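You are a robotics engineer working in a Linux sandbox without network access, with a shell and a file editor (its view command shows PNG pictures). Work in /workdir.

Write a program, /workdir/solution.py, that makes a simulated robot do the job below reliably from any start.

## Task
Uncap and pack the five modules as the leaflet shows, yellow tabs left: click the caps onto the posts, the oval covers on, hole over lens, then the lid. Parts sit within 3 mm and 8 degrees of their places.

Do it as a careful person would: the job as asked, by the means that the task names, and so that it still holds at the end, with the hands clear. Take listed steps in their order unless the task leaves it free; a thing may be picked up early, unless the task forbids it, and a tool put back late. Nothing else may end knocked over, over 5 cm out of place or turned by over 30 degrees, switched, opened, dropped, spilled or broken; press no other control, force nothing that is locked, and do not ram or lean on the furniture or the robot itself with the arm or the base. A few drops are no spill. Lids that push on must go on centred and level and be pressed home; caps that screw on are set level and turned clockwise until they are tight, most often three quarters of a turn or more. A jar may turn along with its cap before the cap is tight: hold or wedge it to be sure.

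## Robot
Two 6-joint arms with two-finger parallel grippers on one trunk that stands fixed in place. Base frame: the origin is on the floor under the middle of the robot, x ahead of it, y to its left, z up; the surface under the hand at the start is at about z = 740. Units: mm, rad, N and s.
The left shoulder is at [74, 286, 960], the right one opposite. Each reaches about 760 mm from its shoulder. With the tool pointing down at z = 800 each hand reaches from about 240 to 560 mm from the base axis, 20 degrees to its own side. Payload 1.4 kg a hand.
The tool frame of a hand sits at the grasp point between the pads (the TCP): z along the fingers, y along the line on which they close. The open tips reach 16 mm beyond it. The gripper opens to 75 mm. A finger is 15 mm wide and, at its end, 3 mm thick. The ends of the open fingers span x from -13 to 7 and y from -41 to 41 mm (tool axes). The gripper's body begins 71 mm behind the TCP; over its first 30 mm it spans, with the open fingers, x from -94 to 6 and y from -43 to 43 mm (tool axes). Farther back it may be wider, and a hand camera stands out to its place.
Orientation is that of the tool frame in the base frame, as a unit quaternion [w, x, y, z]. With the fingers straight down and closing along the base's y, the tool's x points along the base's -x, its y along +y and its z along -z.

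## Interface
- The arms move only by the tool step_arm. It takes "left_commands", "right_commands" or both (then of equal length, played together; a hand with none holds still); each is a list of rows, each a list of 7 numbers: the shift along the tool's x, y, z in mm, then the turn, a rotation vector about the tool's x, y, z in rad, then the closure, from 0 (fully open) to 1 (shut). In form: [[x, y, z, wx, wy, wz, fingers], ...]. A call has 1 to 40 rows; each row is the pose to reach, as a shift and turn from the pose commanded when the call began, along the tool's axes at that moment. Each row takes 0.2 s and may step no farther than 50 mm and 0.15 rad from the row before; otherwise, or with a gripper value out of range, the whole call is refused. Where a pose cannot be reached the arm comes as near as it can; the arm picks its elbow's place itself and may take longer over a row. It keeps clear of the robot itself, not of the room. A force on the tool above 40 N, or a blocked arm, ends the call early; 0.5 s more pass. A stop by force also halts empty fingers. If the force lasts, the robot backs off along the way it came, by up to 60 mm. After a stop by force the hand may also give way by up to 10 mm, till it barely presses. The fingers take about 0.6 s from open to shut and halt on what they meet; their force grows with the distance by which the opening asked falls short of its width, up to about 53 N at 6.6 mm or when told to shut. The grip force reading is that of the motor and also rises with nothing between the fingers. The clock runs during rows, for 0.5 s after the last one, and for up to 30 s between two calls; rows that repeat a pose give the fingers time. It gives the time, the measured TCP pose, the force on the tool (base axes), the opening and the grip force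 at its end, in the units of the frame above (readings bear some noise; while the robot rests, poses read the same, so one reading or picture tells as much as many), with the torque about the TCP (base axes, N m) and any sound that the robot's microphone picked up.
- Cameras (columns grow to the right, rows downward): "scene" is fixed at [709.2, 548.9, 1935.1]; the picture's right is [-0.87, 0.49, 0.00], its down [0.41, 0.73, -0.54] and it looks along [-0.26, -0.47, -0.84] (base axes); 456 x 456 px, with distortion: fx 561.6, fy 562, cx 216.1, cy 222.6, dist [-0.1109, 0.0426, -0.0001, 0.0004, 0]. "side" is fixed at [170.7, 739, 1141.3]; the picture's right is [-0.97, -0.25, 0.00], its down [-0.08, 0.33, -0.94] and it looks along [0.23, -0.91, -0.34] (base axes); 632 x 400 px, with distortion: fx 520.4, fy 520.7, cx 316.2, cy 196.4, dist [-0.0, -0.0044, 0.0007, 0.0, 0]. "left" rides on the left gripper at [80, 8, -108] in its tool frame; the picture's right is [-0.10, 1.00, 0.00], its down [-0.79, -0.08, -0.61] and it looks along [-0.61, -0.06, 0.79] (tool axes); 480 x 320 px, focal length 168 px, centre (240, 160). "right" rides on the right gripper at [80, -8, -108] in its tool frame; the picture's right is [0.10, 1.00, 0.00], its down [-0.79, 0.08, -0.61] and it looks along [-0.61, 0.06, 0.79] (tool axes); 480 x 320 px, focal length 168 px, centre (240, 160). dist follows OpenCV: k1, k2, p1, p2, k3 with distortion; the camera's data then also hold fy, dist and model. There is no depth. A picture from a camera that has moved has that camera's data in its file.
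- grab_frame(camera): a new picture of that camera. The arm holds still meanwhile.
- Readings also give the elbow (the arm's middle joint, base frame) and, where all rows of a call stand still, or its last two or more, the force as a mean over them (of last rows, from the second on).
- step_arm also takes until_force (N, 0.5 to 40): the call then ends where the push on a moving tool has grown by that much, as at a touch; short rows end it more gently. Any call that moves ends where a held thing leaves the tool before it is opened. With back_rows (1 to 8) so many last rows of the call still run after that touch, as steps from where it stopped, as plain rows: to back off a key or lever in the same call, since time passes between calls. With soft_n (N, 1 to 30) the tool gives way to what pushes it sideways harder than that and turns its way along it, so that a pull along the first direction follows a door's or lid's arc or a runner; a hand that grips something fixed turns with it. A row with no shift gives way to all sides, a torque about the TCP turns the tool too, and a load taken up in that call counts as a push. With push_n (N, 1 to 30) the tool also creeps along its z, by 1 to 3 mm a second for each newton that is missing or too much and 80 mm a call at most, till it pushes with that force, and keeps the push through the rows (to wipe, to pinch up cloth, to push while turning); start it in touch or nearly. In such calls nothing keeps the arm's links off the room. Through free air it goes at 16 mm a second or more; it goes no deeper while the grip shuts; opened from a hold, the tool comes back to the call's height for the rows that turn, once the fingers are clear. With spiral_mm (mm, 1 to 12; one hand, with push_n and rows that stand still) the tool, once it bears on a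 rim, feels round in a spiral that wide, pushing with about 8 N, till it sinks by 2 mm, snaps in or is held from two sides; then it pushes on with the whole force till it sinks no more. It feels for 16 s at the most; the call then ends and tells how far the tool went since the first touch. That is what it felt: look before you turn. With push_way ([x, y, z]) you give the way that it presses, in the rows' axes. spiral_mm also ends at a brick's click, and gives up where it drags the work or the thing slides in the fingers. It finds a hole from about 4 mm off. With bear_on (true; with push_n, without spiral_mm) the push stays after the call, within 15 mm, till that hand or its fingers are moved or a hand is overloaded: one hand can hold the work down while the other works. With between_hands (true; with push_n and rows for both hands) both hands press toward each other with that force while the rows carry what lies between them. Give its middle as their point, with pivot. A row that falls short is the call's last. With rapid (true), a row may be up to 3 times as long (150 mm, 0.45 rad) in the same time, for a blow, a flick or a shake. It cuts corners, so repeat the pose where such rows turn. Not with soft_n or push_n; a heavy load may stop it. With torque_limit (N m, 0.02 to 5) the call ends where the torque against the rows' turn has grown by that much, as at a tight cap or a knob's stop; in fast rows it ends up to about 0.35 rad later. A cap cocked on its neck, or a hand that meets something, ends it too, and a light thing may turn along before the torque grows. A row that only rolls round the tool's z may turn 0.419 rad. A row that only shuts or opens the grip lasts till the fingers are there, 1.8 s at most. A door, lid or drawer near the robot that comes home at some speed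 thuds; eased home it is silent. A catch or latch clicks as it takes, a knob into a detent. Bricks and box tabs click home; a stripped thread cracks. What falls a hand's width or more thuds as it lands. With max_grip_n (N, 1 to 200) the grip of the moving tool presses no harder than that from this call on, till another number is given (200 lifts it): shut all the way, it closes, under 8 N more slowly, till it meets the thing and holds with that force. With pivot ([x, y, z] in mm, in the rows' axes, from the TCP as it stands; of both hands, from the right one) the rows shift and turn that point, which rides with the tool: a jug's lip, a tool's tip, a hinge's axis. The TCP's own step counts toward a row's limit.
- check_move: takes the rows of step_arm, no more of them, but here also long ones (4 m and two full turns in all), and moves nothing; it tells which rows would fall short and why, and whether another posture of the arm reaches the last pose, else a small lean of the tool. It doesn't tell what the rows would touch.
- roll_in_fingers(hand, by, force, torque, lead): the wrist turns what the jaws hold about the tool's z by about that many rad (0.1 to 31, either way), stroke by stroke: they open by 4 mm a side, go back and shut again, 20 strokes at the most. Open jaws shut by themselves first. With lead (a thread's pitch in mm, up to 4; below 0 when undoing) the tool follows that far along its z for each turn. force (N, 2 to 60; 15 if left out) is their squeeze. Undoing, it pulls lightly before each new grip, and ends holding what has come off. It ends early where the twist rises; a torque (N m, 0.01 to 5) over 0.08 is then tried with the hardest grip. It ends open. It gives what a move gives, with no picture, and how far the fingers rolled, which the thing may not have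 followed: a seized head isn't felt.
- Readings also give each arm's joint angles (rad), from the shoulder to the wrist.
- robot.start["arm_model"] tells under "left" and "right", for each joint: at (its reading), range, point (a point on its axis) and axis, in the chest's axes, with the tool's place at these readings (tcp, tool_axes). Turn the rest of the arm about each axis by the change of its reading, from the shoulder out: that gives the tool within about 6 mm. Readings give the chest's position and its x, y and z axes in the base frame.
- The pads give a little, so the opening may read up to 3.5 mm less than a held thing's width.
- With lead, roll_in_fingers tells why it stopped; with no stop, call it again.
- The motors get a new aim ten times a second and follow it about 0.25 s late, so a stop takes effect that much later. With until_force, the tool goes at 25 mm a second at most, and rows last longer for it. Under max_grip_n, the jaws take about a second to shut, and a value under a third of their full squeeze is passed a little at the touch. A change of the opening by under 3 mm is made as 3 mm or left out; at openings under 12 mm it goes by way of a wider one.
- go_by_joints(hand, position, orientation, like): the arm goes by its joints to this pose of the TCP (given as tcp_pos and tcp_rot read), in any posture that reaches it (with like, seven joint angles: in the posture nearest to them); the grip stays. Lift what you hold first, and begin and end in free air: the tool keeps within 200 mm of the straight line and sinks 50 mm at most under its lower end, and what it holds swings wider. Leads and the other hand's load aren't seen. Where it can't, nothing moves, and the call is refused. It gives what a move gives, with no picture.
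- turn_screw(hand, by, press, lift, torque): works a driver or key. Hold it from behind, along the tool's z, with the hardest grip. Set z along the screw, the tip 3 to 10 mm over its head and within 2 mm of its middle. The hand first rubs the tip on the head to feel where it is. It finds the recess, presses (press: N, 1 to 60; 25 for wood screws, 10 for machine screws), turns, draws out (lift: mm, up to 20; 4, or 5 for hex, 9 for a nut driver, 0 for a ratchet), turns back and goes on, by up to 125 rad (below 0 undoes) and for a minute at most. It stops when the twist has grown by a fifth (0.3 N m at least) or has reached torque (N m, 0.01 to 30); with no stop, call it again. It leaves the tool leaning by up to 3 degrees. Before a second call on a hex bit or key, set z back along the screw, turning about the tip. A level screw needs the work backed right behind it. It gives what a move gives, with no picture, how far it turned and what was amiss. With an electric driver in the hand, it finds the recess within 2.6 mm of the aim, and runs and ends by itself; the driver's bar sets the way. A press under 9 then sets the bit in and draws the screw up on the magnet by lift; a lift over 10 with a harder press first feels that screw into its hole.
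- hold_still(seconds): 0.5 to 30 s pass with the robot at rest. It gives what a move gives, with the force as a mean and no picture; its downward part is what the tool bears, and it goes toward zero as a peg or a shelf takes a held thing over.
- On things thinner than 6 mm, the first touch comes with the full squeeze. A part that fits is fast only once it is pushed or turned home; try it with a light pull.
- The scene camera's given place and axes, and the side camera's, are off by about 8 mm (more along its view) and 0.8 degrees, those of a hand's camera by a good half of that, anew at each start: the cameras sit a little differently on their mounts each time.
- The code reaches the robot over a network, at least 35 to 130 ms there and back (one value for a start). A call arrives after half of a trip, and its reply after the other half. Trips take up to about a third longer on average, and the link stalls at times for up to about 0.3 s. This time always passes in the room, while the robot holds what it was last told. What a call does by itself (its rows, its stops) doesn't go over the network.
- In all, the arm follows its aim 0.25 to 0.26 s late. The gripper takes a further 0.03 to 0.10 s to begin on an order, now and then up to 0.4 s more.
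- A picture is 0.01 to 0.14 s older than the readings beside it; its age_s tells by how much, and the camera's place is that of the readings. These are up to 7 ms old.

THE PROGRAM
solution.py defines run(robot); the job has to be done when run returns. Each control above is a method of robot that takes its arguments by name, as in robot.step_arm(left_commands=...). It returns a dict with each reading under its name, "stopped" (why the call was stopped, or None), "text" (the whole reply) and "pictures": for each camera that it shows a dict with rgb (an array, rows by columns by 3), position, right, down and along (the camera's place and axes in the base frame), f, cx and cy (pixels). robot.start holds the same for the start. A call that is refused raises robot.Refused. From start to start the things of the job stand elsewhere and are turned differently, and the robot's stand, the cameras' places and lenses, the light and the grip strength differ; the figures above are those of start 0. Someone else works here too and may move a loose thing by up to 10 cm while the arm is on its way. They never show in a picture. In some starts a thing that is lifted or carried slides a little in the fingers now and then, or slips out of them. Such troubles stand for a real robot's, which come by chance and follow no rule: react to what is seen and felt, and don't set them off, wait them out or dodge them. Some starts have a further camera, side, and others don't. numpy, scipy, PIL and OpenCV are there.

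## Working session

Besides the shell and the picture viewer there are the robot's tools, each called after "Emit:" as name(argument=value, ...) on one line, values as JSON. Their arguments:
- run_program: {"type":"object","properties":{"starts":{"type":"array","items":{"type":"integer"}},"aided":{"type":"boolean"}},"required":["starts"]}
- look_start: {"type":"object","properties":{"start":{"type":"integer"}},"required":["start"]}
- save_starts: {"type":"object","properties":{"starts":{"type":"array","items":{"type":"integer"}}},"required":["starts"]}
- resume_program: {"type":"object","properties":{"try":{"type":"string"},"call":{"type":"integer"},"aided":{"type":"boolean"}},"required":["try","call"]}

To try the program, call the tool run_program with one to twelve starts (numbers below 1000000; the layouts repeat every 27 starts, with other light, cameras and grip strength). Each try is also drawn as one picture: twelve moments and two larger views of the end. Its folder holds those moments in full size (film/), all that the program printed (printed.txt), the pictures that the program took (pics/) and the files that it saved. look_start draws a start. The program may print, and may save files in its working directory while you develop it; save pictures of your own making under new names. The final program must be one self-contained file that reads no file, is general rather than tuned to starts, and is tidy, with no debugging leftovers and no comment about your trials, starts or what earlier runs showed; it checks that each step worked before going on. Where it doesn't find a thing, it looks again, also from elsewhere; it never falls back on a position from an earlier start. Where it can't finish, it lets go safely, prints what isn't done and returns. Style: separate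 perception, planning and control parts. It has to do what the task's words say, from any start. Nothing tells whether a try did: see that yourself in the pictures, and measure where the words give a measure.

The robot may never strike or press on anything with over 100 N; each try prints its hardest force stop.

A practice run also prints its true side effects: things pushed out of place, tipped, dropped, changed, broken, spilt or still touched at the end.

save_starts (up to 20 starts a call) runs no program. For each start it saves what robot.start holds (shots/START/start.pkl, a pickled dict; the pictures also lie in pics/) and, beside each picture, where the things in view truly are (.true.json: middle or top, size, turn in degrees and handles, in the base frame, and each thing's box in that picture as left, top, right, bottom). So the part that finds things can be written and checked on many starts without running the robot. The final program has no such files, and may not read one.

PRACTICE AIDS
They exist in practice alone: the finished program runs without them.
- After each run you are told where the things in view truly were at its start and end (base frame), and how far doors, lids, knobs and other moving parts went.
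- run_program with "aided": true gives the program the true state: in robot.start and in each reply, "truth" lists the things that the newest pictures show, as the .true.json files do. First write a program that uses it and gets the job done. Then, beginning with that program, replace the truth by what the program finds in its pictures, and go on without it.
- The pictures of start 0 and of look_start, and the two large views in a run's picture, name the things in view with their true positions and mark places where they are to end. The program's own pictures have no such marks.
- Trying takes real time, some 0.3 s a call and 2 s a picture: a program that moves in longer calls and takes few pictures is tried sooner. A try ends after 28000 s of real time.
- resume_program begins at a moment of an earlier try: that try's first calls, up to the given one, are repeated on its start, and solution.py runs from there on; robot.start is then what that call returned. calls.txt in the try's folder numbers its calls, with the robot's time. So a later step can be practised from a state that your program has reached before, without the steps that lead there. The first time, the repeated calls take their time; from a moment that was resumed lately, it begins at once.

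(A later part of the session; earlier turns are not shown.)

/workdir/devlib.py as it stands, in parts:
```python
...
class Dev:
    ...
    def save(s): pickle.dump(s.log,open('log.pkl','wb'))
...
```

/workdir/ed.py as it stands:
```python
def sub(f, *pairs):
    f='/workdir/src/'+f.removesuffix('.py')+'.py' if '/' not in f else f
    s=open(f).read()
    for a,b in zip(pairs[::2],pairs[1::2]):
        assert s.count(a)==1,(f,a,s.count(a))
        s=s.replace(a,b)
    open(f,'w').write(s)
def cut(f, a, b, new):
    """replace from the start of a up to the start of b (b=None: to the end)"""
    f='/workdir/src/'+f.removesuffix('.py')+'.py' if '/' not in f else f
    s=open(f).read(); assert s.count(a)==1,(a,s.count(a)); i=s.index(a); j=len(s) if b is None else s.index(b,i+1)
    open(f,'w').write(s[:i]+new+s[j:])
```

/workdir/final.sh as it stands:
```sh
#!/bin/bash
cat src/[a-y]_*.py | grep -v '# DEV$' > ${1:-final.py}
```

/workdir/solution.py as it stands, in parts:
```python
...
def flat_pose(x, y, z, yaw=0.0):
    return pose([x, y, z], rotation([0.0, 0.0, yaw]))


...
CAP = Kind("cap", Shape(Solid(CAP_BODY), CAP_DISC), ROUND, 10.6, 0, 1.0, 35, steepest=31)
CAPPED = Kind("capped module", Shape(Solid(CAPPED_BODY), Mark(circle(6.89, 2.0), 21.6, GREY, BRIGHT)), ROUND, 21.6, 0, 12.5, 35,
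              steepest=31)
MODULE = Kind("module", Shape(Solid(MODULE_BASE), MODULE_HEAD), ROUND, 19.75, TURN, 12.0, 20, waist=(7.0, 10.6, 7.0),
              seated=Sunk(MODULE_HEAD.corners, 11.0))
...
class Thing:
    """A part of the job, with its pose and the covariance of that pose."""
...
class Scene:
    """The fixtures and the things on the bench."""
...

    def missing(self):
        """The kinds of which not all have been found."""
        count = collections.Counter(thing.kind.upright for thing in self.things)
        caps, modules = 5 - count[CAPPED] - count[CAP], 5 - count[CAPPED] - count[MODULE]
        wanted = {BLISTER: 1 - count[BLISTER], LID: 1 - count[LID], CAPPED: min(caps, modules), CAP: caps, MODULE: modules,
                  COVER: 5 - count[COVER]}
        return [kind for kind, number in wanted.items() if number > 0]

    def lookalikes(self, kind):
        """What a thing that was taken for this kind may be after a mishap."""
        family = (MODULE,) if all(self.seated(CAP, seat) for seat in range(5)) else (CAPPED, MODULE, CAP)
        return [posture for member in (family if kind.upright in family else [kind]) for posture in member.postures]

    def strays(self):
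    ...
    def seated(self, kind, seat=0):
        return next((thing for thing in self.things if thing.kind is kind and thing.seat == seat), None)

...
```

```bash
cd /workdir; sed -n 255,300p src/h_job.py; grep -n "def find_as" -A32 src/*.py; grep -n "def identify" -A32 src/*.py; cat y24.py
```

```text
            self.put_near(arm, arm.station(0.0, 380, TABLE_Z))
            raise Trouble(f"the {thing.kind.name} needs another grip to be stood up")
        goal = self.planner.parking(arm, angle)
        self.travel(arm, self.holding(arm, goal, 25))
        self.feel_load(arm)
        self.move(arm, self.holding(arm, goal, -5), 20)
        self.let_go(arm, 8)
        self.move(arm, raised(arm.tool, 40))
        self.scene.forget(thing)
        self.seek(thing.place)

    def handling(self, kind):
        if kind.upright is not kind:
            return self.stand_up if kind in TOPPLED else self.turn_over
        return self.uncap if kind is CAPPED else self.bring

    def clear_away(self, thing):
        arm = self.take(thing, self.planner.lift)
        self.set_down(arm, self.planner.parking(arm))

    def advance(self, kind):
        """Do one piece of work toward filling the seats of this kind."""
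        strays = [thing for thing in self.scene.strays() if thing.failures < 3 + 2 * list(self.STEPS).index(kind)]
        things = strays or self.scene.loose(*self.SOURCES.get(kind, (kind,)))
        if self.survey_due:
            return self.survey()
        if self.unfastened(kind):
            return self.fasten(self.unfastened(kind)[0])
        if kind is LID and self.unchecked_covers():
            return self.check_cover(self.unchecked_covers()[0])
        if not things:
            self.survey_due = self.disturbed = True
            raise Trouble(f"no {kind.name} is in sight")
        thing = min(things, key=lambda thing: (thing.failures, thing.kind is not kind, self.planner.lift(thing).cost))
        try:
            if self.scene.pocketed(thing):
                self.look_into_pocket(thing)
            (self.clear_away if strays and thing.kind not in TOPPLED else self.handling(thing.kind))(thing)
        except MISHAPS:
            thing.failures, thing.kinds = thing.failures + 1, self.scene.lookalikes(thing.kind)
            raise

    def unload(self, arm, failures):
        """Set down what a hand holds; the more often that has failed, the less is asked of the way in which it is done."""
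        thing = arm.load
        if failures > 1:
src/d_scene.py:368:    def find_as(self, kind, shots, frame, reach, perch):
src/d_scene.py-369-        """A thing with the outline of this kind near the frame, this high above the floor, or None."""
src/d_scene.py-370-        shape, toppled = kind.shape.parts[0] if kind in TWO_FACED else kind.shape, kind in TOPPLED
src/d_scene.py-371-        period, step = (kind.period, 12 * DEG) if toppled else (np.pi * bool(kind.period), 20 * DEG)
src/d_scene.py-372-        turns = np.arange(0, period + 1e-3, step)
src/d_scene.py-373-        frame = flat_pose(*frame[:2, 3], self.floor_at(frame[:3, 3]) + perch, yaw_of(frame))
src/d_scene.py-374-        if toppled:
src/d_scene.py-375-            frame = search_near(shots[:1], shape, frame, reach, turns, 1.5, blur=0.8)[1]
src/d_scene.py-376-            reach, turns = 4.5, span(step, step)
src/d_scene.py-377-        starts = [search_near([shot], shape, frame, reach, turns, 1.5, blur=0.8)[1] for shot in shots]
src/d_scene.py-378-        starts = [flat_pose(*start[:2, 3], self.floor_at(start[:3, 3]) + perch, yaw_of(start)) for start in starts]
src/d_scene.py-379-        scores, fits = zip(*[match(shot, shape, start, toppled) for shot, start in zip(shots, starts)])
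src/d_scene.py-380-        best, score = int(np.argmax(scores)), np.mean(scores) * (0.9 if toppled else 1) * (0.8 if perch else 1)
src/d_scene.py-381-        if score < 0.12 or fits[best].share < (0.6 if toppled else 0.72):
src/d_scene.py-382-            return None
src/d_scene.py-383-        if kind in TWO_FACED and not any(face_up(shot, kind, fit.pose) for shot, fit in zip(shots, fits)):
src/d_scene.py-384-            kind = TWO_FACED[kind]
src/d_scene.py-385-        thing = Thing(kind, fits[best].pose, score=score)
src/d_scene.py-386-        thing.find_front(shots[best])
src/d_scene.py-387-        return thing
src/d_scene.py:354:    def identify(self, shots, frame, kinds, reach=9.0):
src/d_scene.py-355-        """The small thing of one of these kinds that shows best near the frame, or None."""
src/d_scene.py-356-        outlines = dict.fromkeys(kind if kind in TOPPLED else kind.upright for kind in kinds if shots)
src/d_scene.py-357-        perches = [0, BLISTER.height - POCKET_FLOOR] if self.blister_under(frame[:3, 3]) else [0]
src/d_scene.py-358-        if COVER in outlines and len(perches) > 1:
src/d_scene.py-359-            face = find_face(shots, flat_pose(*frame[:2, 3], self.floor_at(frame[:3, 3])), reach)
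src/d_scene.py-360-            if face is not None and self.pocket_walls(face[:3, 3]).distance(apply(face, COVER_BODY.corners)).min() > -4.5:
src/d_scene.py-361-                return Thing(COVER, face, score=0.5)
src/d_scene.py-362-        found = [self.find_as(kind, shots, frame, reach, perch) for kind, perch in itertools.product(outlines, perches)]
src/d_scene.py-363-        for thing in filter(None, found):   # half a capped module looks much like a bare one, or like a cap
src/d_scene.py-364-            thing.score *= 0.7 if thing.kind.upright in (CAP, MODULE) and CAPPED in kinds else 1
src/d_scene.py-365-            thing.kinds = kinds
src/d_scene.py-366-        return max(filter(None, found), key=lambda thing: thing.score, default=None)
src/d_scene.py-367-
src/d_scene.py-368-    def find_as(self, kind, shots, frame, reach, perch):
src/d_scene.py-369-        """A thing with the outline of this kind near the frame, this high above the floor, or None."""
src/d_scene.py-370-        shape, toppled = kind.shape.parts[0] if kind in TWO_FACED else kind.shape, kind in TOPPLED
src/d_scene.py-371-        period, step = (kind.period, 12 * DEG) if toppled else (np.pi * bool(kind.period), 20 * DEG)
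src/d_scene.py-372-        turns = np.arange(0, period + 1e-3, step)
src/d_scene.py-373-        frame = flat_pose(*frame[:2, 3], self.floor_at(frame[:3, 3]) + perch, yaw_of(frame))
src/d_scene.py-374-        if toppled:
src/d_scene.py-375-            frame = search_near(shots[:1], shape, frame, reach, turns, 1.5, blur=0.8)[1]
src/d_scene.py-376-            reach, turns = 4.5, span(step, step)
src/d_scene.py-377-        starts = [search_near([shot], shape, frame, reach, turns, 1.5, blur=0.8)[1] for shot in shots]
src/d_scene.py-378-        starts = [flat_pose(*start[:2, 3], self.floor_at(start[:3, 3]) + perch, yaw_of(start)) for start in starts]
src/d_scene.py-379-        scores, fits = zip(*[match(shot, shape, start, toppled) for shot, start in zip(shots, starts)])
src/d_scene.py-380-        best, score = int(np.argmax(scores)), np.mean(scores) * (0.9 if toppled else 1) * (0.8 if perch else 1)
src/d_scene.py-381-        if score < 0.12 or fits[best].share < (0.6 if toppled else 0.72):
src/d_scene.py-382-            return None
src/d_scene.py-383-        if kind in TWO_FACED and not any(face_up(shot, kind, fit.pose) for shot, fit in zip(shots, fits)):
src/d_scene.py-384-            kind = TWO_FACED[kind]
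src/d_scene.py-385-        thing = Thing(kind, fits[best].pose, score=score)
src/d_scene.py-386-        thing.find_front(shots[best])
from lib import *
import re,collections,sys
from multiprocessing import Pool
D=pickle.load(open('faces.pkl','rb'))
if len(sys.argv)>1:
    for d in sorted(glob.glob('runs/072_*')):
        t=open(d+'/dev.txt').read(); L={e['n']:e for e in loadlog(d[5:])}
        n0=int(re.search(r'(\d+) recognise [^\n]*\n(?:[^\n]*\n){0,2}FLIPPED',t)[1])
        for n,e in L.items():
            if n>=n0 and e['name']=='grab_frame':
                for T in e['reply'].get('truth',[]):
                    if T['name'].startswith('round') and T['centre'][2]<748 and T['tilt']>150:
                        shot=logshot(e); fr=flat_pose(*T['centre'][:2],TABLE_Z+1)
                        uv=shot.project(fr[:3,3])
                        if np.linalg.norm(shot.eye-fr[:3,3])<260 and shot.sees(uv+grid([-14,14],[-14,14])).all(): D.append((0,d[5:],n,list(e['reply']['pictures'].values())[0]['rgb'],shot.camera,fr))
    pickle.dump(D,open('faces.pkl','wb'))
def mk(d): return Shot(dict(rgb=d[3],f=168.,cx=240.,cy=160.,position=[0,0,0],right=[1,0,0],down=[0,1,0],along=[0,0,1]),d[4])
scene=pickle.load(open(sorted(glob.glob('runs/070_start2091/ck*.pkl'),key=lambda p:int(p.split('ck')[-1][:-4]))[0],'rb'))[0].scene
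scene.things=[]; scene.trays=[]; scene.plate=flat_pose(2000,0,740)
def f(d):
    s=mk(d); fr=flat_pose(*d[5][:2,3],TABLE_Z)
    r=scene.identify([s],fr,CAP.postures,6); l=scene.identify([s],fr,[TOPPLED[0]],6); c=scene.identify([s],fr,[CAP],6)
    return d[0],r and r.kind.name,c.score if c else 0,l.score if l else 0
D=[d for k,d in enumerate(D) if (d[0]==0 and np.linalg.norm((d[4]-d[5])[:3,3])<240) or (d[0]==1 and k%6==0)]
with Pool(2) as P: R=P.map(f,D)
print(collections.Counter(r[:2] for r in R))
for k in (0,1): print(k,np.percentile([r[2]/max(r[3],.01) for r in R if r[0]==k],[0,5,10,25,50]).round(2))
```

```bash
cd /workdir; cat > ed29.py <<'EOF'
from ed import *
sub('d_scene', '''    def missing(self):
        """The kinds of which not all have been found."""
        count = collections.Counter(thing.kind.upright for thing in self.things)
''', '''    def missing(self, without=None):
        """The kinds of which not all have been found, if this one thing is left out of the count."""
        count = collections.Counter(thing.kind.upright for thing in self.things if thing is not without)
''', '''    def lookalikes(self, kind):
        """What a thing that was taken for this kind may be after a mishap."""
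        family = (MODULE,) if all(self.seated(CAP, seat) for seat in range(5)) else (CAPPED, MODULE, CAP)
        return [posture for member in (family if kind.upright in family else [kind]) for posture in member.postures]
''', '''    def lookalikes(self, thing):
        """What a thing may prove to be after a mishap."""
        family = [kind for kind in (CAPPED, MODULE, CAP) if kind is thing.kind.upright or kind in self.missing(thing)]
        return [posture for kind in (family if thing.kind.upright in family else [thing.kind]) for posture in kind.postures]
''')
sub('h_job', 'self.scene.lookalikes(thing.kind)', 'self.scene.lookalikes(thing)')
EOF
python ed29.py; ./final.sh; python unused.py; ./final.sh solution.py; grep -n -i "dbg\|DEV\b\|truth\|pickle\|open(" solution.py; wc solution.py; python -c "import solution; print('ok')"; grep -n "def postures" -A6 solution.py; diff <(cat src_bak16/[a-h]*.py) <(cat src/[a-h]*.py)
```

```text
unused def run
unused local eye in outline
undefined set()
1887:    """A Kalman filter for the plate's pose and for what parts an arm's readings from the truth."""
  3274  20272 171711 solution.py
ok
984a985,999
> def on_circles(shot, frames, centre, radii):
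>     """For each radius and each pose of a thing, the brightness all round this point of it."""
>     spokes = rotation(np.outer(np.arange(16) * TURN / 16, UP))[:, :, 0]
>     return np.array([sample(shot.channels[GREY], shot.project(apply(frames, centre + radius * spokes))) for radius in radii])
> 
> 
> def find_groove(shot, frame, reach):
>     """The pose of a cap, shifted so that the dark groove round its top fits; None if that does not show."""
>     frames = frame @ pose(grid(span(reach, 0.5), span(reach, 0.5), [0]))
>     top, groove, rim = np.log(on_circles(shot, frames, CAP.height * UP, (5.5, 7.7, 9.4)).clip(0) + 0.005)
>     scores = np.median(np.minimum(top, rim) - groove, axis=1)
>     find_groove.score = scores.max()  # DEV
>     return frames[scores.argmax()] if scores.max() > 0.15 else None
> 
> 
987d1001
<     frames = np.array([frame, frame @ HALF_TURN])
989,992c1003,1005
<         return contrast(shot, kind.shape.parts[1], frames, 0.6, 1.0).max() >= 0.06
<     frames = (frames[:, None] @ pose(grid(span(0.6, 0.6), span(0.6, 0.6), [0]))).reshape(-1, 4, 4)
<     spokes = rotation(np.outer(np.arange(16) * TURN / 16, UP))[:, :, 0]
<     ring, around = (sample(shot.channels[GREY], shot.project(apply(frames, RING + radius * spokes))) for radius in (3.6, 6.0))
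---
>         return find_groove(shot, frame, 1.0) is not None
>     frames = (np.array([frame, frame @ HALF_TURN])[:, None] @ pose(grid(span(0.6, 0.6), span(0.6, 0.6), [0]))).reshape(-1, 4, 4)
>     ring, around = on_circles(shot, frames, RING, (3.6, 6.0))
1129,1131c1142,1144
<     def missing(self):
<         """The kinds of which not all have been found."""
<         count = collections.Counter(thing.kind.upright for thing in self.things)
---
>     def missing(self, without=None):
>         """The kinds of which not all have been found, if this one thing is left out of the count."""
>         count = collections.Counter(thing.kind.upright for thing in self.things if thing is not without)
1137,1140c1150,1153
<     def lookalikes(self, kind):
<         """What a thing that was taken for this kind may be after a mishap."""
<         family = (MODULE,) if all(self.seated(CAP, seat) for seat in range(5)) else (CAPPED, MODULE, CAP)
<         return [posture for member in (family if kind.upright in family else [kind]) for posture in member.postures]
---
>     def lookalikes(self, thing):
>         """What a thing may prove to be after a mishap."""
>         family = [kind for kind in (CAPPED, MODULE, CAP) if kind is thing.kind.upright or kind in self.missing(thing)]
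>         return [posture for kind in (family if thing.kind.upright in family else [thing.kind]) for posture in kind.postures]
2807,2808c2820,2821
<     def join(self, holder, kind, shape, squeeze):
<         """Let the other hand take hold of the holder's load from the far side, where it shows this shape."""
---
>     def join(self, holder, kind, squeeze):
>         """Let the other hand take hold of the holder's load from the far side, where it shows a thing of this kind."""
2822,2823c2835,2840
<             before = seen.pose
<             if not seen.refine(self.look(taker, True), reach, turns, shape):
---
>             before, shot = seen.pose, self.look(taker, True)
>             if kind is CAP:     # its glossy top may mirror something dark; then the arms' own reckoning has to do
>                 groove = find_groove(shot, before, min(reach, 8))
>                 seen.pose = before if groove is None else groove
>                 dbg('    GROOVE %.2f' % find_groove.score)  # DEV
>             elif not seen.refine(shot, reach, turns, CONTACTS if kind is MODULE else COVER_RING):
2831c2848
<             see(12, np.arange(0, np.pi, 10 * DEG) if shape is CONTACTS else [0.0])
---
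>             see(12, np.arange(0, np.pi, 10 * DEG) if kind is MODULE else [0.0])
3124c3141
<         module = self.join(self.lift(holder), MODULE, CONTACTS, 40)
---
>         module = self.join(self.lift(holder), MODULE, 40)
3168c3185
<             thing = self.join(giver, kind.upright, COVER_RING if kind.upright is COVER else CAP_DISC, 30)
---
>             thing = self.join(giver, kind.upright, 30)
3176c3193
<         taker = self.planner.other(giver)
---
>         taker, thing.kinds = self.planner.other(giver), kind.postures
3224c3241
<             thing.failures, thing.kinds = thing.failures + 1, self.scene.lookalikes(thing.kind)
---
>             thing.failures, thing.kinds = thing.failures + 1, self.scene.lookalikes(thing)
```

```bash
cd /workdir; grep -n "postures" solution.py; python - <<'EOF'
import solution as s
sc=s.Scene()
t=s.Thing(s.CAP, s.flat_pose(300,0,740)); sc.things=[t]+[s.Thing(s.MODULE,s.flat_pose(300,0,740)) for _ in range(5)]
print([k.name for k in sc.lookalikes(t)],[k.name for k in sc.lookalikes(sc.things[1])])
c=s.Thing(s.COVER, s.flat_pose(300,0,740)); print([k.name for k in sc.lookalikes(c)]); c=s.Thing(s.LID, s.flat_pose(300,0,740)); print([k.name for k in sc.lookalikes(c)])
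EOF
cp -r src src_bak17
```

```text
466:        self.tipped, self.postures = 0.0, [self]
478:        kind.upright, kind.rest, kind.tipped, kind.postures = self, rest, angle * DEG, self.postures
480:        self.postures.append(kind)
1151:        return [posture for kind in (family if thing.kind.upright in family else [thing.kind]) for posture in kind.postures]
2143:        """Move through postures given without play, leading each joint by its friction."""
2268:        self.met = {}       # the postures in which the hands last met
2871:        """Pass a module that is held from below to the other hand, in the postures in which they met."""
2998:            scene.find_small(shots, [posture for kind in kinds for posture in (kind.postures if self.disturbed else [kind])])
3148:        taker, thing.kinds = self.planner.other(giver), kind.postures
['cap', 'overturned cap', 'lying cap'] ['capped module', 'lying capped module', 'overturned capped module', 'module', 'lying module', 'lying module', 'lying module', 'lying module', 'lying module', 'lying module', 'overturned module', 'cap', 'overturned cap', 'lying cap']
['cover', 'overturned cover', 'lying cover']
['lid']
```

Emit:
run_program(starts=[2130,2131,2132,2133,2134,2135,2136,2137,2138,2139])

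```text
start 2130: the program ran to its end; ended at 2005 s after 1165 calls; force stops 0; side effects: none; picture: runs/073_start2130/film.png
truly, at the start (base frame, mm): blister strip middle [310.0, -299.0, 746.0], turned -86.0 degrees; sample module middle [412.0, 304.0, 758.0], turned -71.0 degrees; sample module middle [379.0, 205.0, 758.0], turned -166.0 degrees; sample module middle [338.0, 271.0, 758.0], turned 4.0 degrees; sample module middle [295.0, 338.0, 758.0], turned -126.0 degrees; sample module middle [261.0, 236.0, 758.0], turned 54.0 degrees; round transport cap middle [412.0, 304.0, 765.0], turned -71.0 degrees; oval face cover middle [406.0, -262.0, 753.0], turned 169.0 degrees; round transport cap middle [379.0, 205.0, 765.0], turned -166.0 degrees; oval face cover middle [461.0, -327.0, 753.0], turned 99.0 degrees; round transport cap middle [338.0, 271.0, 765.0], turned 4.0 degrees; oval face cover middle [616.0, -304.0, 745.0], turned 54.0 degrees; round transport cap middle [295.0, 338.0, 765.0], turned -126.0 degrees; oval face cover middle [477.0, -455.0, 745.0], turned 40.0 degrees; round transport cap middle [261.0, 236.0, 765.0], turned 54.0 degrees; oval face cover middle [475.0, -400.0, 753.0], turned 17.0 degrees
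truly, at the end (base frame, mm): blister strip middle [346.0, -21.0, 756.0], turned -90.0 degrees; sample module middle [345.0, 12.0, 761.0], turned -91.0 degrees; sample module middle [345.0, -54.0, 761.0], turned -91.0 degrees; sample module middle [345.0, -21.0, 761.0], turned -92.0 degrees; sample module middle [344.0, 46.0, 761.0], turned -91.0 degrees; sample module middle [346.0, -89.0, 761.0], turned -91.0 degrees; round transport cap middle [420.0, -110.0, 767.0], turned 124.0 degrees; oval face cover middle [345.0, -54.0, 768.0], turned -92.0 degrees; round transport cap middle [420.0, -20.0, 767.0], turned 70.0 degrees; oval face cover middle [346.0, -89.0, 768.0], turned -92.0 degrees; round transport cap middle [420.0, -65.0, 767.0], turned -142.0 degrees; oval face cover middle [344.0, 46.0, 768.0], turned -90.0 degrees; round transport cap middle [420.0, 25.0, 767.0], turned -120.0 degrees; oval face cover middle [345.0, 12.0, 768.0], turned -91.0 degrees; round transport cap middle [420.0, 70.0, 767.0], turned -45.0 degrees; oval face cover middle [345.0, -21.0, 768.0], turned -91.0 degrees
All five modules are packed.

start 2131: the program ran to its end; ended at 1987 s after 1171 calls; force stops 0; side effects: none; picture: runs/073_start2131/film.png
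truly, at the start (base frame, mm): blister strip middle [358.0, -377.0, 746.0], turned 93.0 degrees; sample module middle [441.0, 274.0, 758.0], turned -49.0 degrees; sample module middle [449.0, 169.0, 758.0], turned -144.0 degrees; sample module middle [385.0, 215.0, 758.0], turned 26.0 degrees; sample module middle [320.0, 260.0, 758.0], turned -104.0 degrees; sample module middle [328.0, 153.0, 758.0], turned 76.0 degrees; round transport cap middle [441.0, 274.0, 765.0], turned -49.0 degrees; oval face cover middle [461.0, -321.0, 753.0], turned -65.0 degrees; round transport cap middle [449.0, 169.0, 765.0], turned -144.0 degrees; oval face cover middle [584.0, -323.0, 745.0], turned 23.0 degrees; round transport cap middle [385.0, 215.0, 765.0], turned 26.0 degrees; oval face cover middle [715.0, -389.0, 745.0], turned -169.0 degrees; round transport cap middle [320.0, 260.0, 765.0], turned -104.0 degrees; oval face cover middle [487.0, -451.0, 753.0], turned 152.0 degrees; round transport cap middle [328.0, 153.0, 765.0], turned 76.0 degrees; oval face cover middle [676.0, -457.0, 745.0], turned -16.0 degrees
truly, at the end (base frame, mm): blister strip middle [394.0, -120.0, 756.0], turned -90.0 degrees; sample module middle [394.0, -53.0, 761.0], turned -87.0 degrees; sample module middle [393.0, -155.0, 761.0], turned -89.0 degrees; sample module middle [394.0, -188.0, 761.0], turned -87.0 degrees; sample module middle [394.0, -87.0, 761.0], turned -88.0 degrees; sample module middle [393.0, -121.0, 761.0], turned -90.0 degrees; round transport cap middle [470.0, -165.0, 767.0], turned 61.0 degrees; oval face cover middle [394.0, -87.0, 768.0], turned -89.0 degrees; round transport cap middle [470.0, -210.0, 767.0], turned -137.0 degrees; oval face cover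 middle [394.0, -188.0, 768.0], turned -90.0 degrees; round transport cap middle [470.0, -30.0, 767.0], turned 120.0 degrees; oval face cover middle [394.0, -53.0, 768.0], turned -89.0 degrees; round transport cap middle [470.0, -75.0, 767.0], turned -79.0 degrees; oval face cover middle [393.0, -155.0, 768.0], turned -89.0 degrees; round transport cap middle [470.0, -120.0, 767.0], turned 65.0 degrees; oval face cover middle [393.0, -121.0, 768.0], turned -90.0 degrees
All five modules are packed.

start 2132: the program ran to its end; ended at 2112 s after 1298 calls; force stops 0; side effects: none; picture: runs/073_start2132/film.png
truly, at the start (base frame, mm): blister strip middle [391.0, -351.0, 746.0], turned 89.0 degrees; sample module middle [521.0, 364.0, 758.0], turned -49.0 degrees; sample module middle [528.0, 259.0, 758.0], turned -144.0 degrees; sample module middle [465.0, 305.0, 758.0], turned 26.0 degrees; sample module middle [400.0, 351.0, 758.0], turned -104.0 degrees; sample module middle [407.0, 244.0, 758.0], turned 76.0 degrees; round transport cap middle [521.0, 364.0, 765.0], turned -49.0 degrees; oval face cover middle [637.0, -179.0, 745.0], turned 71.0 degrees; round transport cap middle [528.0, 259.0, 765.0], turned -144.0 degrees; oval face cover middle [578.0, -252.0, 753.0], turned 165.0 degrees; round transport cap middle [465.0, 305.0, 765.0], turned 26.0 degrees; oval face cover middle [655.0, -336.0, 745.0], turned 14.0 degrees; round transport cap middle [400.0, 351.0, 765.0], turned -104.0 degrees; oval face cover middle [518.0, -345.0, 753.0], turned -110.0 degrees; round transport cap middle [407.0, 244.0, 765.0], turned 76.0 degrees; oval face cover middle [646.0, -268.0, 745.0], turned -94.0 degrees
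truly, at the end (base frame, mm): blister strip middle [446.0, 31.0, 756.0], turned -90.0 degrees; sample module middle [445.0, 65.0, 761.0], turned -87.0 degrees; sample module middle [445.0, 99.0, 761.0], turned -93.0 degrees; sample module middle [445.0, -37.0, 761.0], turned -89.0 degrees; sample module middle [445.0, 31.0, 761.0], turned -90.0 degrees; sample module middle [444.0, -3.0, 761.0], turned -91.0 degrees; round transport cap middle [520.0, 30.0, 767.0], turned 134.0 degrees; oval face cover middle [445.0, 31.0, 768.0], turned -90.0 degrees; round transport cap middle [520.0, 75.0, 767.0], turned 60.0 degrees; oval face cover middle [445.0, 65.0, 768.0], turned -89.0 degrees; round transport cap middle [520.0, 120.0, 767.0], turned -76.0 degrees; oval face cover middle [445.0, 99.0, 768.0], turned -92.0 degrees; round transport cap middle [520.0, -60.0, 767.0], turned -103.0 degrees; oval face cover middle [446.0, -37.0, 768.0], turned -90.0 degrees; round transport cap middle [520.0, -15.0, 767.0], turned -54.0 degrees; oval face cover middle [445.0, -3.0, 768.0], turned -89.0 degrees
All five modules are packed.

start 2133: the program ran to its end; ended at 2077 s after 1309 calls; force stops 0; side effects: none; picture: runs/073_start2133/film.png
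truly, at the start (base frame, mm): blister strip middle [306.0, -141.0, 746.0], turned -94.0 degrees; sample module middle [430.0, 254.0, 758.0], turned -49.0 degrees; sample module middle [436.0, 149.0, 758.0], turned -144.0 degrees; sample module middle [373.0, 195.0, 758.0], turned 26.0 degrees; sample module middle [308.0, 241.0, 758.0], turned -104.0 degrees; sample module middle [315.0, 134.0, 758.0], turned 76.0 degrees; round transport cap middle [430.0, 254.0, 765.0], turned -49.0 degrees; oval face cover middle [667.0, -348.0, 745.0], turned 122.0 degrees; round transport cap middle [436.0, 149.0, 765.0], turned -144.0 degrees; oval face cover middle [463.0, -329.0, 753.0], turned 175.0 degrees; round transport cap middle [373.0, 195.0, 765.0], turned 26.0 degrees; oval face cover middle [510.0, -434.0, 753.0], turned 150.0 degrees; round transport cap middle [308.0, 241.0, 765.0], turned -104.0 degrees; oval face cover middle [389.0, -461.0, 745.0], turned 115.0 degrees; round transport cap middle [315.0, 134.0, 765.0], turned 76.0 degrees; oval face cover middle [472.0, -480.0, 753.0], turned -41.0 degrees
truly, at the end (base frame, mm): blister strip middle [395.0, -119.0, 756.0], turned -90.0 degrees; sample module middle [394.0, -53.0, 761.0], turned -94.0 degrees; sample module middle [393.0, -187.0, 761.0], turned -93.0 degrees; sample module middle [393.0, -154.0, 761.0], turned -91.0 degrees; sample module middle [394.0, -120.0, 761.0], turned -91.0 degrees; sample module middle [394.0, -86.0, 761.0], turned -90.0 degrees; round transport cap middle [470.0, -120.0, 767.0], turned -154.0 degrees; oval face cover middle [394.0, -53.0, 768.0], turned -92.0 degrees; round transport cap middle [470.0, -30.0, 767.0], turned -81.0 degrees; oval face cover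 middle [394.0, -86.0, 768.0], turned -90.0 degrees; round transport cap middle [470.0, -210.0, 767.0], turned 163.0 degrees; oval face cover middle [394.0, -120.0, 768.0], turned -90.0 degrees; round transport cap middle [470.0, -165.0, 767.0], turned -14.0 degrees; oval face cover middle [393.0, -187.0, 768.0], turned -93.0 degrees; round transport cap middle [470.0, -75.0, 767.0], turned -151.0 degrees; oval face cover middle [394.0, -154.0, 768.0], turned -90.0 degrees
All five modules are packed.

start 2134: the program ran to its end; ended at 2223 s after 1229 calls; force stops 0; side effects: none; picture: runs/073_start2134/film.png
truly, at the start (base frame, mm): blister strip middle [355.0, -409.0, 746.0], turned -92.0 degrees; sample module middle [396.0, 211.0, 758.0], turned -52.0 degrees; sample module middle [397.0, 106.0, 758.0], turned -147.0 degrees; sample module middle [337.0, 155.0, 758.0], turned 23.0 degrees; sample module middle [274.0, 204.0, 758.0], turned -107.0 degrees; sample module middle [275.0, 97.0, 758.0], turned 73.0 degrees; round transport cap middle [396.0, 211.0, 765.0], turned -52.0 degrees; oval face cover middle [470.0, -269.0, 745.0], turned 114.0 degrees; round transport cap middle [397.0, 106.0, 765.0], turned -147.0 degrees; oval face cover middle [449.0, -337.0, 753.0], turned 119.0 degrees; round transport cap middle [337.0, 155.0, 765.0], turned 23.0 degrees; oval face cover middle [496.0, -380.0, 753.0], turned 165.0 degrees; round transport cap middle [274.0, 204.0, 765.0], turned -107.0 degrees; oval face cover middle [430.0, -404.0, 753.0], turned -1.0 degrees; round transport cap middle [275.0, 97.0, 765.0], turned 73.0 degrees; oval face cover middle [692.0, -410.0, 745.0], turned 45.0 degrees
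truly, at the end (base frame, mm): blister strip middle [395.0, -120.0, 756.0], turned 90.0 degrees; sample module middle [394.0, -54.0, 761.0], turned -93.0 degrees; sample module middle [394.0, -121.0, 761.0], turned -88.0 degrees; sample module middle [394.0, -154.0, 761.0], turned -90.0 degrees; sample module middle [394.0, -87.0, 761.0], turned -91.0 degrees; sample module middle [394.0, -188.0, 761.0], turned -89.0 degrees; round transport cap middle [470.0, -120.0, 767.0], turned 85.0 degrees; oval face cover middle [394.0, -87.0, 768.0], turned -93.0 degrees; round transport cap middle [470.0, -75.0, 767.0], turned -119.0 degrees; oval face cover middle [394.0, -154.0, 768.0], turned -90.0 degrees; round transport cap middle [470.0, -210.0, 767.0], turned -2.0 degrees; oval face cover middle [394.0, -188.0, 768.0], turned -91.0 degrees; round transport cap middle [470.0, -165.0, 767.0], turned 95.0 degrees; oval face cover middle [394.0, -121.0, 768.0], turned -89.0 degrees; round transport cap middle [470.0, -30.0, 767.0], turned 134.0 degrees; oval face cover middle [394.0, -54.0, 768.0], turned -89.0 degrees
All five modules are packed.

start 2135: the program ran to its end; ended at 1896 s after 1106 calls; force stops 0; side effects: none; picture: runs/073_start2135/film.png
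truly, at the start (base frame, mm): blister strip middle [353.0, -274.0, 746.0], turned -90.0 degrees; sample module middle [539.0, 374.0, 758.0], turned -53.0 degrees; sample module middle [538.0, 269.0, 758.0], turned -148.0 degrees; sample module middle [479.0, 319.0, 758.0], turned 22.0 degrees; sample module middle [417.0, 369.0, 758.0], turned -108.0 degrees; sample module middle [416.0, 262.0, 758.0], turned 72.0 degrees; round transport cap middle [539.0, 374.0, 765.0], turned -53.0 degrees; oval face cover middle [509.0, -182.0, 745.0], turned -47.0 degrees; round transport cap middle [538.0, 269.0, 765.0], turned -148.0 degrees; oval face cover middle [494.0, -329.0, 753.0], turned 4.0 degrees; round transport cap middle [479.0, 319.0, 765.0], turned 22.0 degrees; oval face cover middle [546.0, -310.0, 753.0], turned 71.0 degrees; round transport cap middle [417.0, 369.0, 765.0], turned -108.0 degrees; oval face cover middle [454.0, -404.0, 753.0], turned 170.0 degrees; round transport cap middle [416.0, 262.0, 765.0], turned 72.0 degrees; oval face cover middle [352.0, -340.0, 747.0], turned 53.0 degrees
truly, at the end (base frame, mm): blister strip middle [395.0, -19.0, 756.0], turned -90.0 degrees; sample module middle [394.0, -20.0, 761.0], turned -90.0 degrees; sample module middle [394.0, 48.0, 761.0], turned -89.0 degrees; sample module middle [395.0, -87.0, 761.0], turned -90.0 degrees; sample module middle [395.0, 14.0, 761.0], turned -89.0 degrees; sample module middle [394.0, -53.0, 761.0], turned -91.0 degrees; round transport cap middle [470.0, 70.0, 767.0], turned -106.0 degrees; oval face cover middle [396.0, 14.0, 768.0], turned -89.0 degrees; round transport cap middle [470.0, -110.0, 767.0], turned -129.0 degrees; oval face cover middle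 [395.0, -87.0, 768.0], turned -90.0 degrees; round transport cap middle [470.0, 25.0, 767.0], turned 86.0 degrees; oval face cover middle [394.0, 48.0, 768.0], turned -91.0 degrees; round transport cap middle [470.0, -65.0, 767.0], turned -31.0 degrees; oval face cover middle [394.0, -20.0, 768.0], turned -90.0 degrees; round transport cap middle [470.0, -20.0, 767.0], turned 128.0 degrees; oval face cover middle [394.0, -53.0, 768.0], turned -91.0 degrees
All five modules are packed.

start 2136: the program ran to its end; ended at 2230 s after 1184 calls; force stops 0; side effects: none; picture: runs/073_start2136/film.png
truly, at the start (base frame, mm): blister strip middle [239.0, -15.0, 746.0], turned 120.0 degrees; sample module middle [375.0, 360.0, 758.0], turned -58.0 degrees; sample module middle [365.0, 255.0, 758.0], turned -153.0 degrees; sample module middle [310.0, 311.0, 758.0], turned 17.0 degrees; sample module middle [253.0, 366.0, 758.0], turned -113.0 degrees; sample module middle [243.0, 260.0, 758.0], turned 67.0 degrees; round transport cap middle [375.0, 360.0, 765.0], turned -58.0 degrees; oval face cover middle [410.0, -260.0, 753.0], turned -169.0 degrees; round transport cap middle [365.0, 255.0, 765.0], turned -153.0 degrees; oval face cover middle [402.0, -346.0, 753.0], turned 55.0 degrees; round transport cap middle [310.0, 311.0, 765.0], turned 17.0 degrees; oval face cover middle [471.0, -319.0, 753.0], turned 167.0 degrees; round transport cap middle [253.0, 366.0, 765.0], turned -113.0 degrees; oval face cover middle [305.0, -333.0, 745.0], turned 123.0 degrees; round transport cap middle [243.0, 260.0, 765.0], turned 67.0 degrees; oval face cover middle [460.0, -477.0, 745.0], turned 21.0 degrees
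truly, at the end (base frame, mm): blister strip middle [346.0, -20.0, 756.0], turned -90.0 degrees; sample module middle [345.0, -88.0, 761.0], turned -92.0 degrees; sample module middle [345.0, 13.0, 761.0], turned -87.0 degrees; sample module middle [346.0, -21.0, 761.0], turned -86.0 degrees; sample module middle [344.0, 47.0, 761.0], turned -93.0 degrees; sample module middle [345.0, -54.0, 761.0], turned -92.0 degrees; round transport cap middle [420.0, -65.0, 767.0], turned 151.0 degrees; oval face cover middle [346.0, -88.0, 768.0], turned -91.0 degrees; round transport cap middle [420.0, 70.0, 767.0], turned 134.0 degrees; oval face cover middle [345.0, -54.0, 768.0], turned -91.0 degrees; round transport cap middle [420.0, -20.0, 767.0], turned -118.0 degrees; oval face cover middle [345.0, 13.0, 768.0], turned -89.0 degrees; round transport cap middle [420.0, 25.0, 767.0], turned 82.0 degrees; oval face cover middle [345.0, 47.0, 768.0], turned -90.0 degrees; round transport cap middle [420.0, -110.0, 767.0], turned -164.0 degrees; oval face cover middle [346.0, -21.0, 768.0], turned -88.0 degrees
All five modules are packed.

start 2137: the program ran to its end; ended at 1940 s after 1115 calls; force stops 0; side effects: none; picture: runs/073_start2137/film.png
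truly, at the start (base frame, mm): blister strip middle [359.0, -368.0, 746.0], turned -88.0 degrees; sample module middle [517.0, 262.0, 758.0], turned -59.0 degrees; sample module middle [506.0, 157.0, 758.0], turned -154.0 degrees; sample module middle [452.0, 213.0, 758.0], turned 16.0 degrees; sample module middle [396.0, 269.0, 758.0], turned -114.0 degrees; sample module middle [384.0, 163.0, 758.0], turned 66.0 degrees; round transport cap middle [517.0, 262.0, 765.0], turned -59.0 degrees; oval face cover middle [597.0, -386.0, 745.0], turned 95.0 degrees; round transport cap middle [506.0, 157.0, 765.0], turned -154.0 degrees; oval face cover middle [449.0, -404.0, 753.0], turned -108.0 degrees; round transport cap middle [452.0, 213.0, 765.0], turned 16.0 degrees; oval face cover middle [524.0, -385.0, 753.0], turned 150.0 degrees; round transport cap middle [396.0, 269.0, 765.0], turned -114.0 degrees; oval face cover middle [504.0, -511.0, 753.0], turned -107.0 degrees; round transport cap middle [384.0, 163.0, 765.0], turned 66.0 degrees; oval face cover middle [351.0, -495.0, 745.0], turned -93.0 degrees
truly, at the end (base frame, mm): blister strip middle [395.0, -119.0, 756.0], turned 90.0 degrees; sample module middle [396.0, -119.0, 761.0], turned -89.0 degrees; sample module middle [394.0, -187.0, 761.0], turned -91.0 degrees; sample module middle [394.0, -53.0, 761.0], turned -93.0 degrees; sample module middle [394.0, -154.0, 761.0], turned -94.0 degrees; sample module middle [394.0, -86.0, 761.0], turned -92.0 degrees; round transport cap middle [470.0, -120.0, 767.0], turned 68.0 degrees; oval face cover middle [394.0, -154.0, 768.0], turned -91.0 degrees; round transport cap middle [470.0, -75.0, 767.0], turned 70.0 degrees; oval face cover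 middle [395.0, -53.0, 768.0], turned -90.0 degrees; round transport cap middle [470.0, -30.0, 767.0], turned -148.0 degrees; oval face cover middle [396.0, -119.0, 768.0], turned -89.0 degrees; round transport cap middle [470.0, -165.0, 767.0], turned -1.0 degrees; oval face cover middle [394.0, -86.0, 768.0], turned -89.0 degrees; round transport cap middle [470.0, -210.0, 767.0], turned -84.0 degrees; oval face cover middle [394.0, -187.0, 768.0], turned -91.0 degrees
All five modules are packed.

start 2138: the program ran to its end; ended at 2451 s after 1528 calls; force stops 0; side effects: none; picture: runs/073_start2138/film.png
truly, at the start (base frame, mm): blister strip middle [356.0, -287.0, 746.0], turned -90.0 degrees; sample module middle [416.0, 344.0, 758.0], turned -50.0 degrees; sample module middle [420.0, 239.0, 758.0], turned -145.0 degrees; sample module middle [358.0, 286.0, 758.0], turned 25.0 degrees; sample module middle [294.0, 333.0, 758.0], turned -105.0 degrees; sample module middle [299.0, 226.0, 758.0], turned 75.0 degrees; round transport cap middle [416.0, 344.0, 765.0], turned -50.0 degrees; oval face cover middle [544.0, -48.0, 745.0], turned 6.0 degrees; round transport cap middle [420.0, 239.0, 765.0], turned -145.0 degrees; oval face cover middle [432.0, -285.0, 753.0], turned -1.0 degrees; round transport cap middle [358.0, 286.0, 765.0], turned 25.0 degrees; oval face cover middle [610.0, -281.0, 745.0], turned 162.0 degrees; round transport cap middle [294.0, 333.0, 765.0], turned -105.0 degrees; oval face cover middle [582.0, -379.0, 745.0], turned -127.0 degrees; round transport cap middle [299.0, 226.0, 765.0], turned 75.0 degrees; oval face cover middle [427.0, -385.0, 753.0], turned -151.0 degrees
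truly, at the end (base frame, mm): blister strip middle [396.0, -20.0, 756.0], turned -90.0 degrees; sample module middle [395.0, 13.0, 761.0], turned -88.0 degrees; sample module middle [394.0, -87.0, 761.0], turned -87.0 degrees; sample module middle [394.0, -21.0, 761.0], turned -87.0 degrees; sample module middle [395.0, 47.0, 761.0], turned -86.0 degrees; sample module middle [395.0, -55.0, 761.0], turned -93.0 degrees; round transport cap middle [470.0, -65.0, 767.0], turned 30.0 degrees; oval face cover middle [395.0, -55.0, 768.0], turned -89.0 degrees; round transport cap middle [470.0, 70.0, 767.0], turned -75.0 degrees; oval face cover middle [394.0, -21.0, 768.0], turned -89.0 degrees; round transport cap middle [470.0, -20.0, 767.0], turned 84.0 degrees; oval face cover middle [395.0, 47.0, 768.0], turned -89.0 degrees; round transport cap middle [470.0, -110.0, 767.0], turned 165.0 degrees; oval face cover middle [394.0, -87.0, 768.0], turned -87.0 degrees; round transport cap middle [470.0, 25.0, 767.0], turned -45.0 degrees; oval face cover middle [396.0, 13.0, 768.0], turned -89.0 degrees
All five modules are packed.

start 2139: the program ran to its end; ended at 1944 s after 1133 calls; force stops 1, the hardest at 40 N; side effects: none; picture: runs/073_start2139/film.png
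truly, at the start (base frame, mm): blister strip middle [308.0, -359.0, 746.0], turned -97.0 degrees; sample module middle [437.0, 296.0, 758.0], turned -65.0 degrees; sample module middle [414.0, 194.0, 758.0], turned -160.0 degrees; sample module middle [367.0, 255.0, 758.0], turned 10.0 degrees; sample module middle [317.0, 317.0, 758.0], turned -120.0 degrees; sample module middle [294.0, 213.0, 758.0], turned 60.0 degrees; round transport cap middle [437.0, 296.0, 765.0], turned -65.0 degrees; oval face cover middle [547.0, -251.0, 745.0], turned 74.0 degrees; round transport cap middle [414.0, 194.0, 765.0], turned -160.0 degrees; oval face cover middle [567.0, -168.0, 745.0], turned 174.0 degrees; round transport cap middle [367.0, 255.0, 765.0], turned 10.0 degrees; oval face cover middle [553.0, -327.0, 745.0], turned 79.0 degrees; round transport cap middle [317.0, 317.0, 765.0], turned -120.0 degrees; oval face cover middle [394.0, -364.0, 753.0], turned -136.0 degrees; round transport cap middle [294.0, 213.0, 765.0], turned 60.0 degrees; oval face cover middle [640.0, -329.0, 745.0], turned 10.0 degrees
truly, at the end (base frame, mm): blister strip middle [345.0, -70.0, 756.0], turned -90.0 degrees; sample module middle [345.0, -138.0, 761.0], turned -93.0 degrees; sample module middle [345.0, -104.0, 761.0], turned -91.0 degrees; sample module middle [344.0, -70.0, 761.0], turned -93.0 degrees; sample module middle [345.0, -36.0, 761.0], turned -91.0 degrees; sample module middle [344.0, -4.0, 761.0], turned -92.0 degrees; round transport cap middle [420.0, -115.0, 767.0], turned -29.0 degrees; oval face cover middle [345.0, -70.0, 768.0], turned -92.0 degrees; round transport cap middle [420.0, -160.0, 767.0], turned -155.0 degrees; oval face cover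 middle [345.0, -104.0, 768.0], turned -90.0 degrees; round transport cap middle [420.0, -70.0, 767.0], turned -146.0 degrees; oval face cover middle [345.0, -36.0, 768.0], turned -88.0 degrees; round transport cap middle [420.0, -25.0, 767.0], turned -99.0 degrees; oval face cover middle [345.0, -138.0, 768.0], turned -91.0 degrees; round transport cap middle [420.0, 20.0, 767.0], turned -33.0 degrees; oval face cover middle [344.0, -4.0, 768.0], turned -91.0 degrees
All five modules are packed.
```

```bash
cd /workdir; ls runs | tail -11; ls runs/073_start2139 runs/073_start2139/film; for d in runs/073_*; do echo "== $d"; cat $d/printed.txt | cut -c1-200; done; cmp solution.py final.py && echo same
```

```text
072_start2127
073_start2130
073_start2131
073_start2132
073_start2133
073_start2134
073_start2135
073_start2136
073_start2137
073_start2138
073_start2139
runs/073_start2139:
calls.txt
film
film.png
pics
printed.txt
solution.py

runs/073_start2139/film:
00_0s.png
01_63s.png
02_114s.png
03_211s.png
04_334s.png
05_461s.png
06_714s.png
07_929s.png
08_1146s.png
09_1414s.png
10_1655s.png
11_1944s.png
== runs/073_start2130
All five modules are packed.
== runs/073_start2131
All five modules are packed.
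== runs/073_start2132
All five modules are packed.
== runs/073_start2133
All five modules are packed.
== runs/073_start2134
All five modules are packed.
== runs/073_start2135
All five modules are packed.
== runs/073_start2136
All five modules are packed.
== runs/073_start2137
All five modules are packed.
== runs/073_start2138
All five modules are packed.
== runs/073_start2139
All five modules are packed.
same
```

View /workdir/runs/073_start2139/film.png

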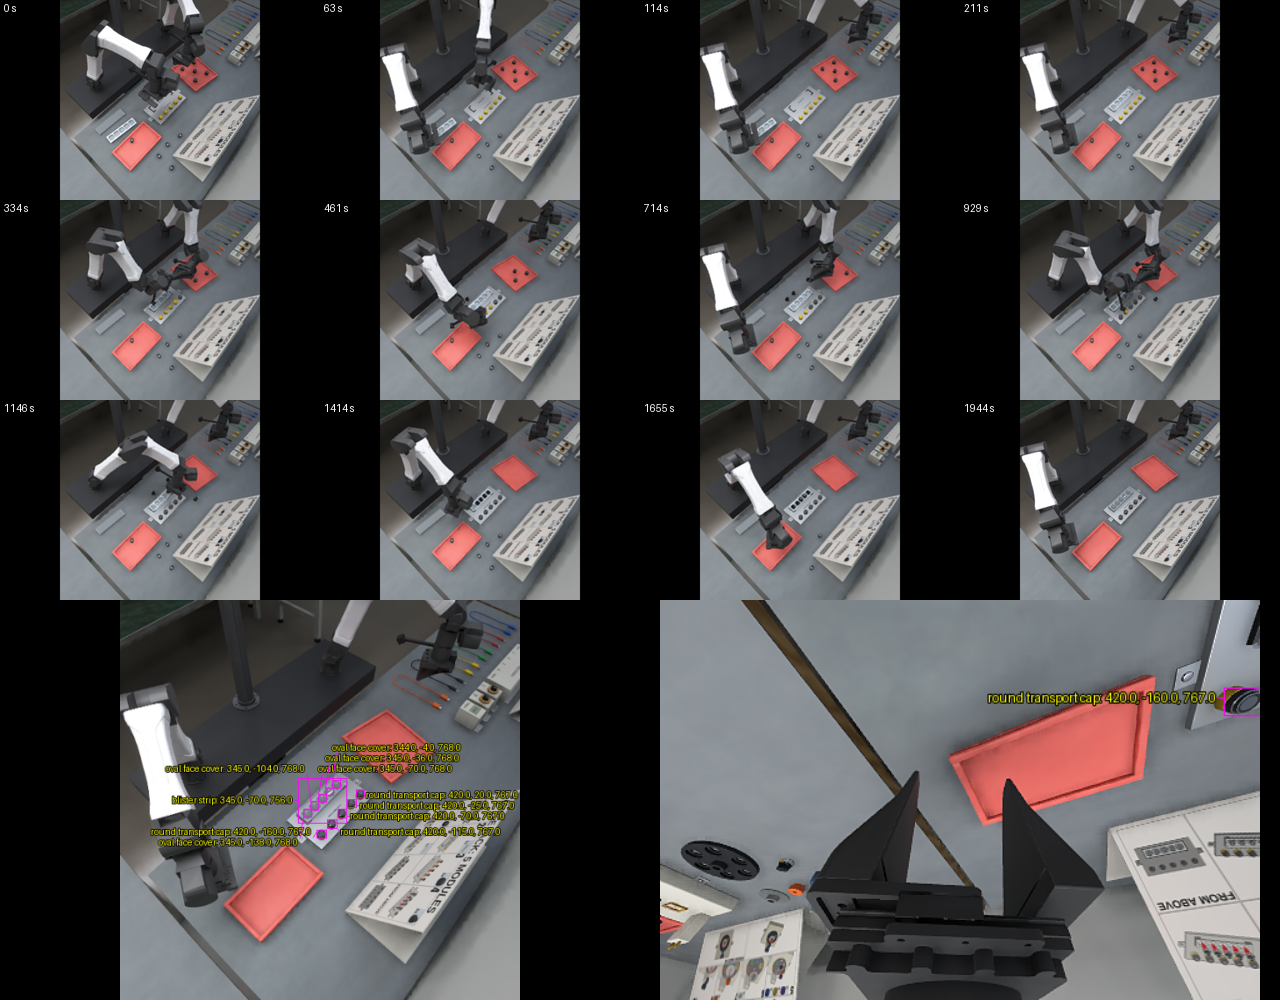

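```bash
cd /workdir; head -5 runs/073_start2139/calls.txt | cut -c1-250; echo; for d in runs/073_*; do echo "== $d: $(wc -l < $d/calls.txt) calls"; cut -d' ' -f2- $d/calls.txt | sed 's/[0-9.]\+/N/g' | sort | uniq -c | sort -rn | cut -c1-160 | head -8; done | head -70; ls runs/073_start2139/pics | tail -8; ls runs/073_start2139/pics | wc -l
```

```text
1 4.4 s step_arm
2 7.9 s step_arm
3 8.0 s grab_frame
4 12.0 s step_arm
5 12.1 s grab_frame

== runs/073_start2130: 1165 calls
    852 N s step_arm
    311 N s grab_frame
      2 N s go_by_joints
== runs/073_start2131: 1171 calls
    844 N s step_arm
    327 N s grab_frame
== runs/073_start2132: 1298 calls
    944 N s step_arm
    354 N s grab_frame
== runs/073_start2133: 1309 calls
    956 N s step_arm
    353 N s grab_frame
== runs/073_start2134: 1229 calls
    882 N s step_arm
    347 N s grab_frame
== runs/073_start2135: 1106 calls
    789 N s step_arm
    317 N s grab_frame
== runs/073_start2136: 1184 calls
    847 N s step_arm
    337 N s grab_frame
== runs/073_start2137: 1115 calls
    816 N s step_arm
    299 N s grab_frame
== runs/073_start2138: 1528 calls
   1095 N s step_arm
    429 N s grab_frame
      4 N s go_by_joints
== runs/073_start2139: 1133 calls
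    816 N s step_arm
    315 N s grab_frame
      2 N s go_by_joints
990_right.json
990_right.png
993_right.json
993_right.png
995_right.json
995_right.png
998_right.json
998_right.png
638
```

```bash
cd /workdir; python - <<'EOF'
import glob, json, numpy as np
from PIL import Image, ImageDraw
ends={2130:(346,-21),2131:(394,-120),2132:(446,31),2133:(395,-119),2134:(395,-120),2135:(395,-19),2136:(346,-20),2137:(395,-119),2138:(396,-20),2139:(345,-70)}
sheet=Image.new('RGB',(4*480,3*320))
for k,(s,xy) in enumerate(ends.items()):
    pics=sorted([p for p in glob.glob(f'runs/073_start{s}/pics/*.png') if 'left' in p or 'right' in p], key=lambda p:int(p.split('/')[-1].split('_')[0]))
    p=pics[-1]; print(s,p,len(pics))
    im=Image.open(p).convert('RGB'); ImageDraw.Draw(im).text((4,4),str(s),fill=(255,255,0))
    sheet.paste(im,((k%4)*480,(k//4)*320))
sheet.save('lids73.png')
EOF
```

```text
2130 runs/073_start2130/pics/1219_left.png 313
2131 runs/073_start2131/pics/1227_right.png 329
2132 runs/073_start2132/pics/1353_left.png 356
2133 runs/073_start2133/pics/1367_right.png 355
2134 runs/073_start2134/pics/1291_right.png 349
2135 runs/073_start2135/pics/1160_left.png 319
2136 runs/073_start2136/pics/1241_left.png 339
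2137 runs/073_start2137/pics/1172_right.png 301
2138 runs/073_start2138/pics/1589_left.png 431
2139 runs/073_start2139/pics/1189_left.png 317
```

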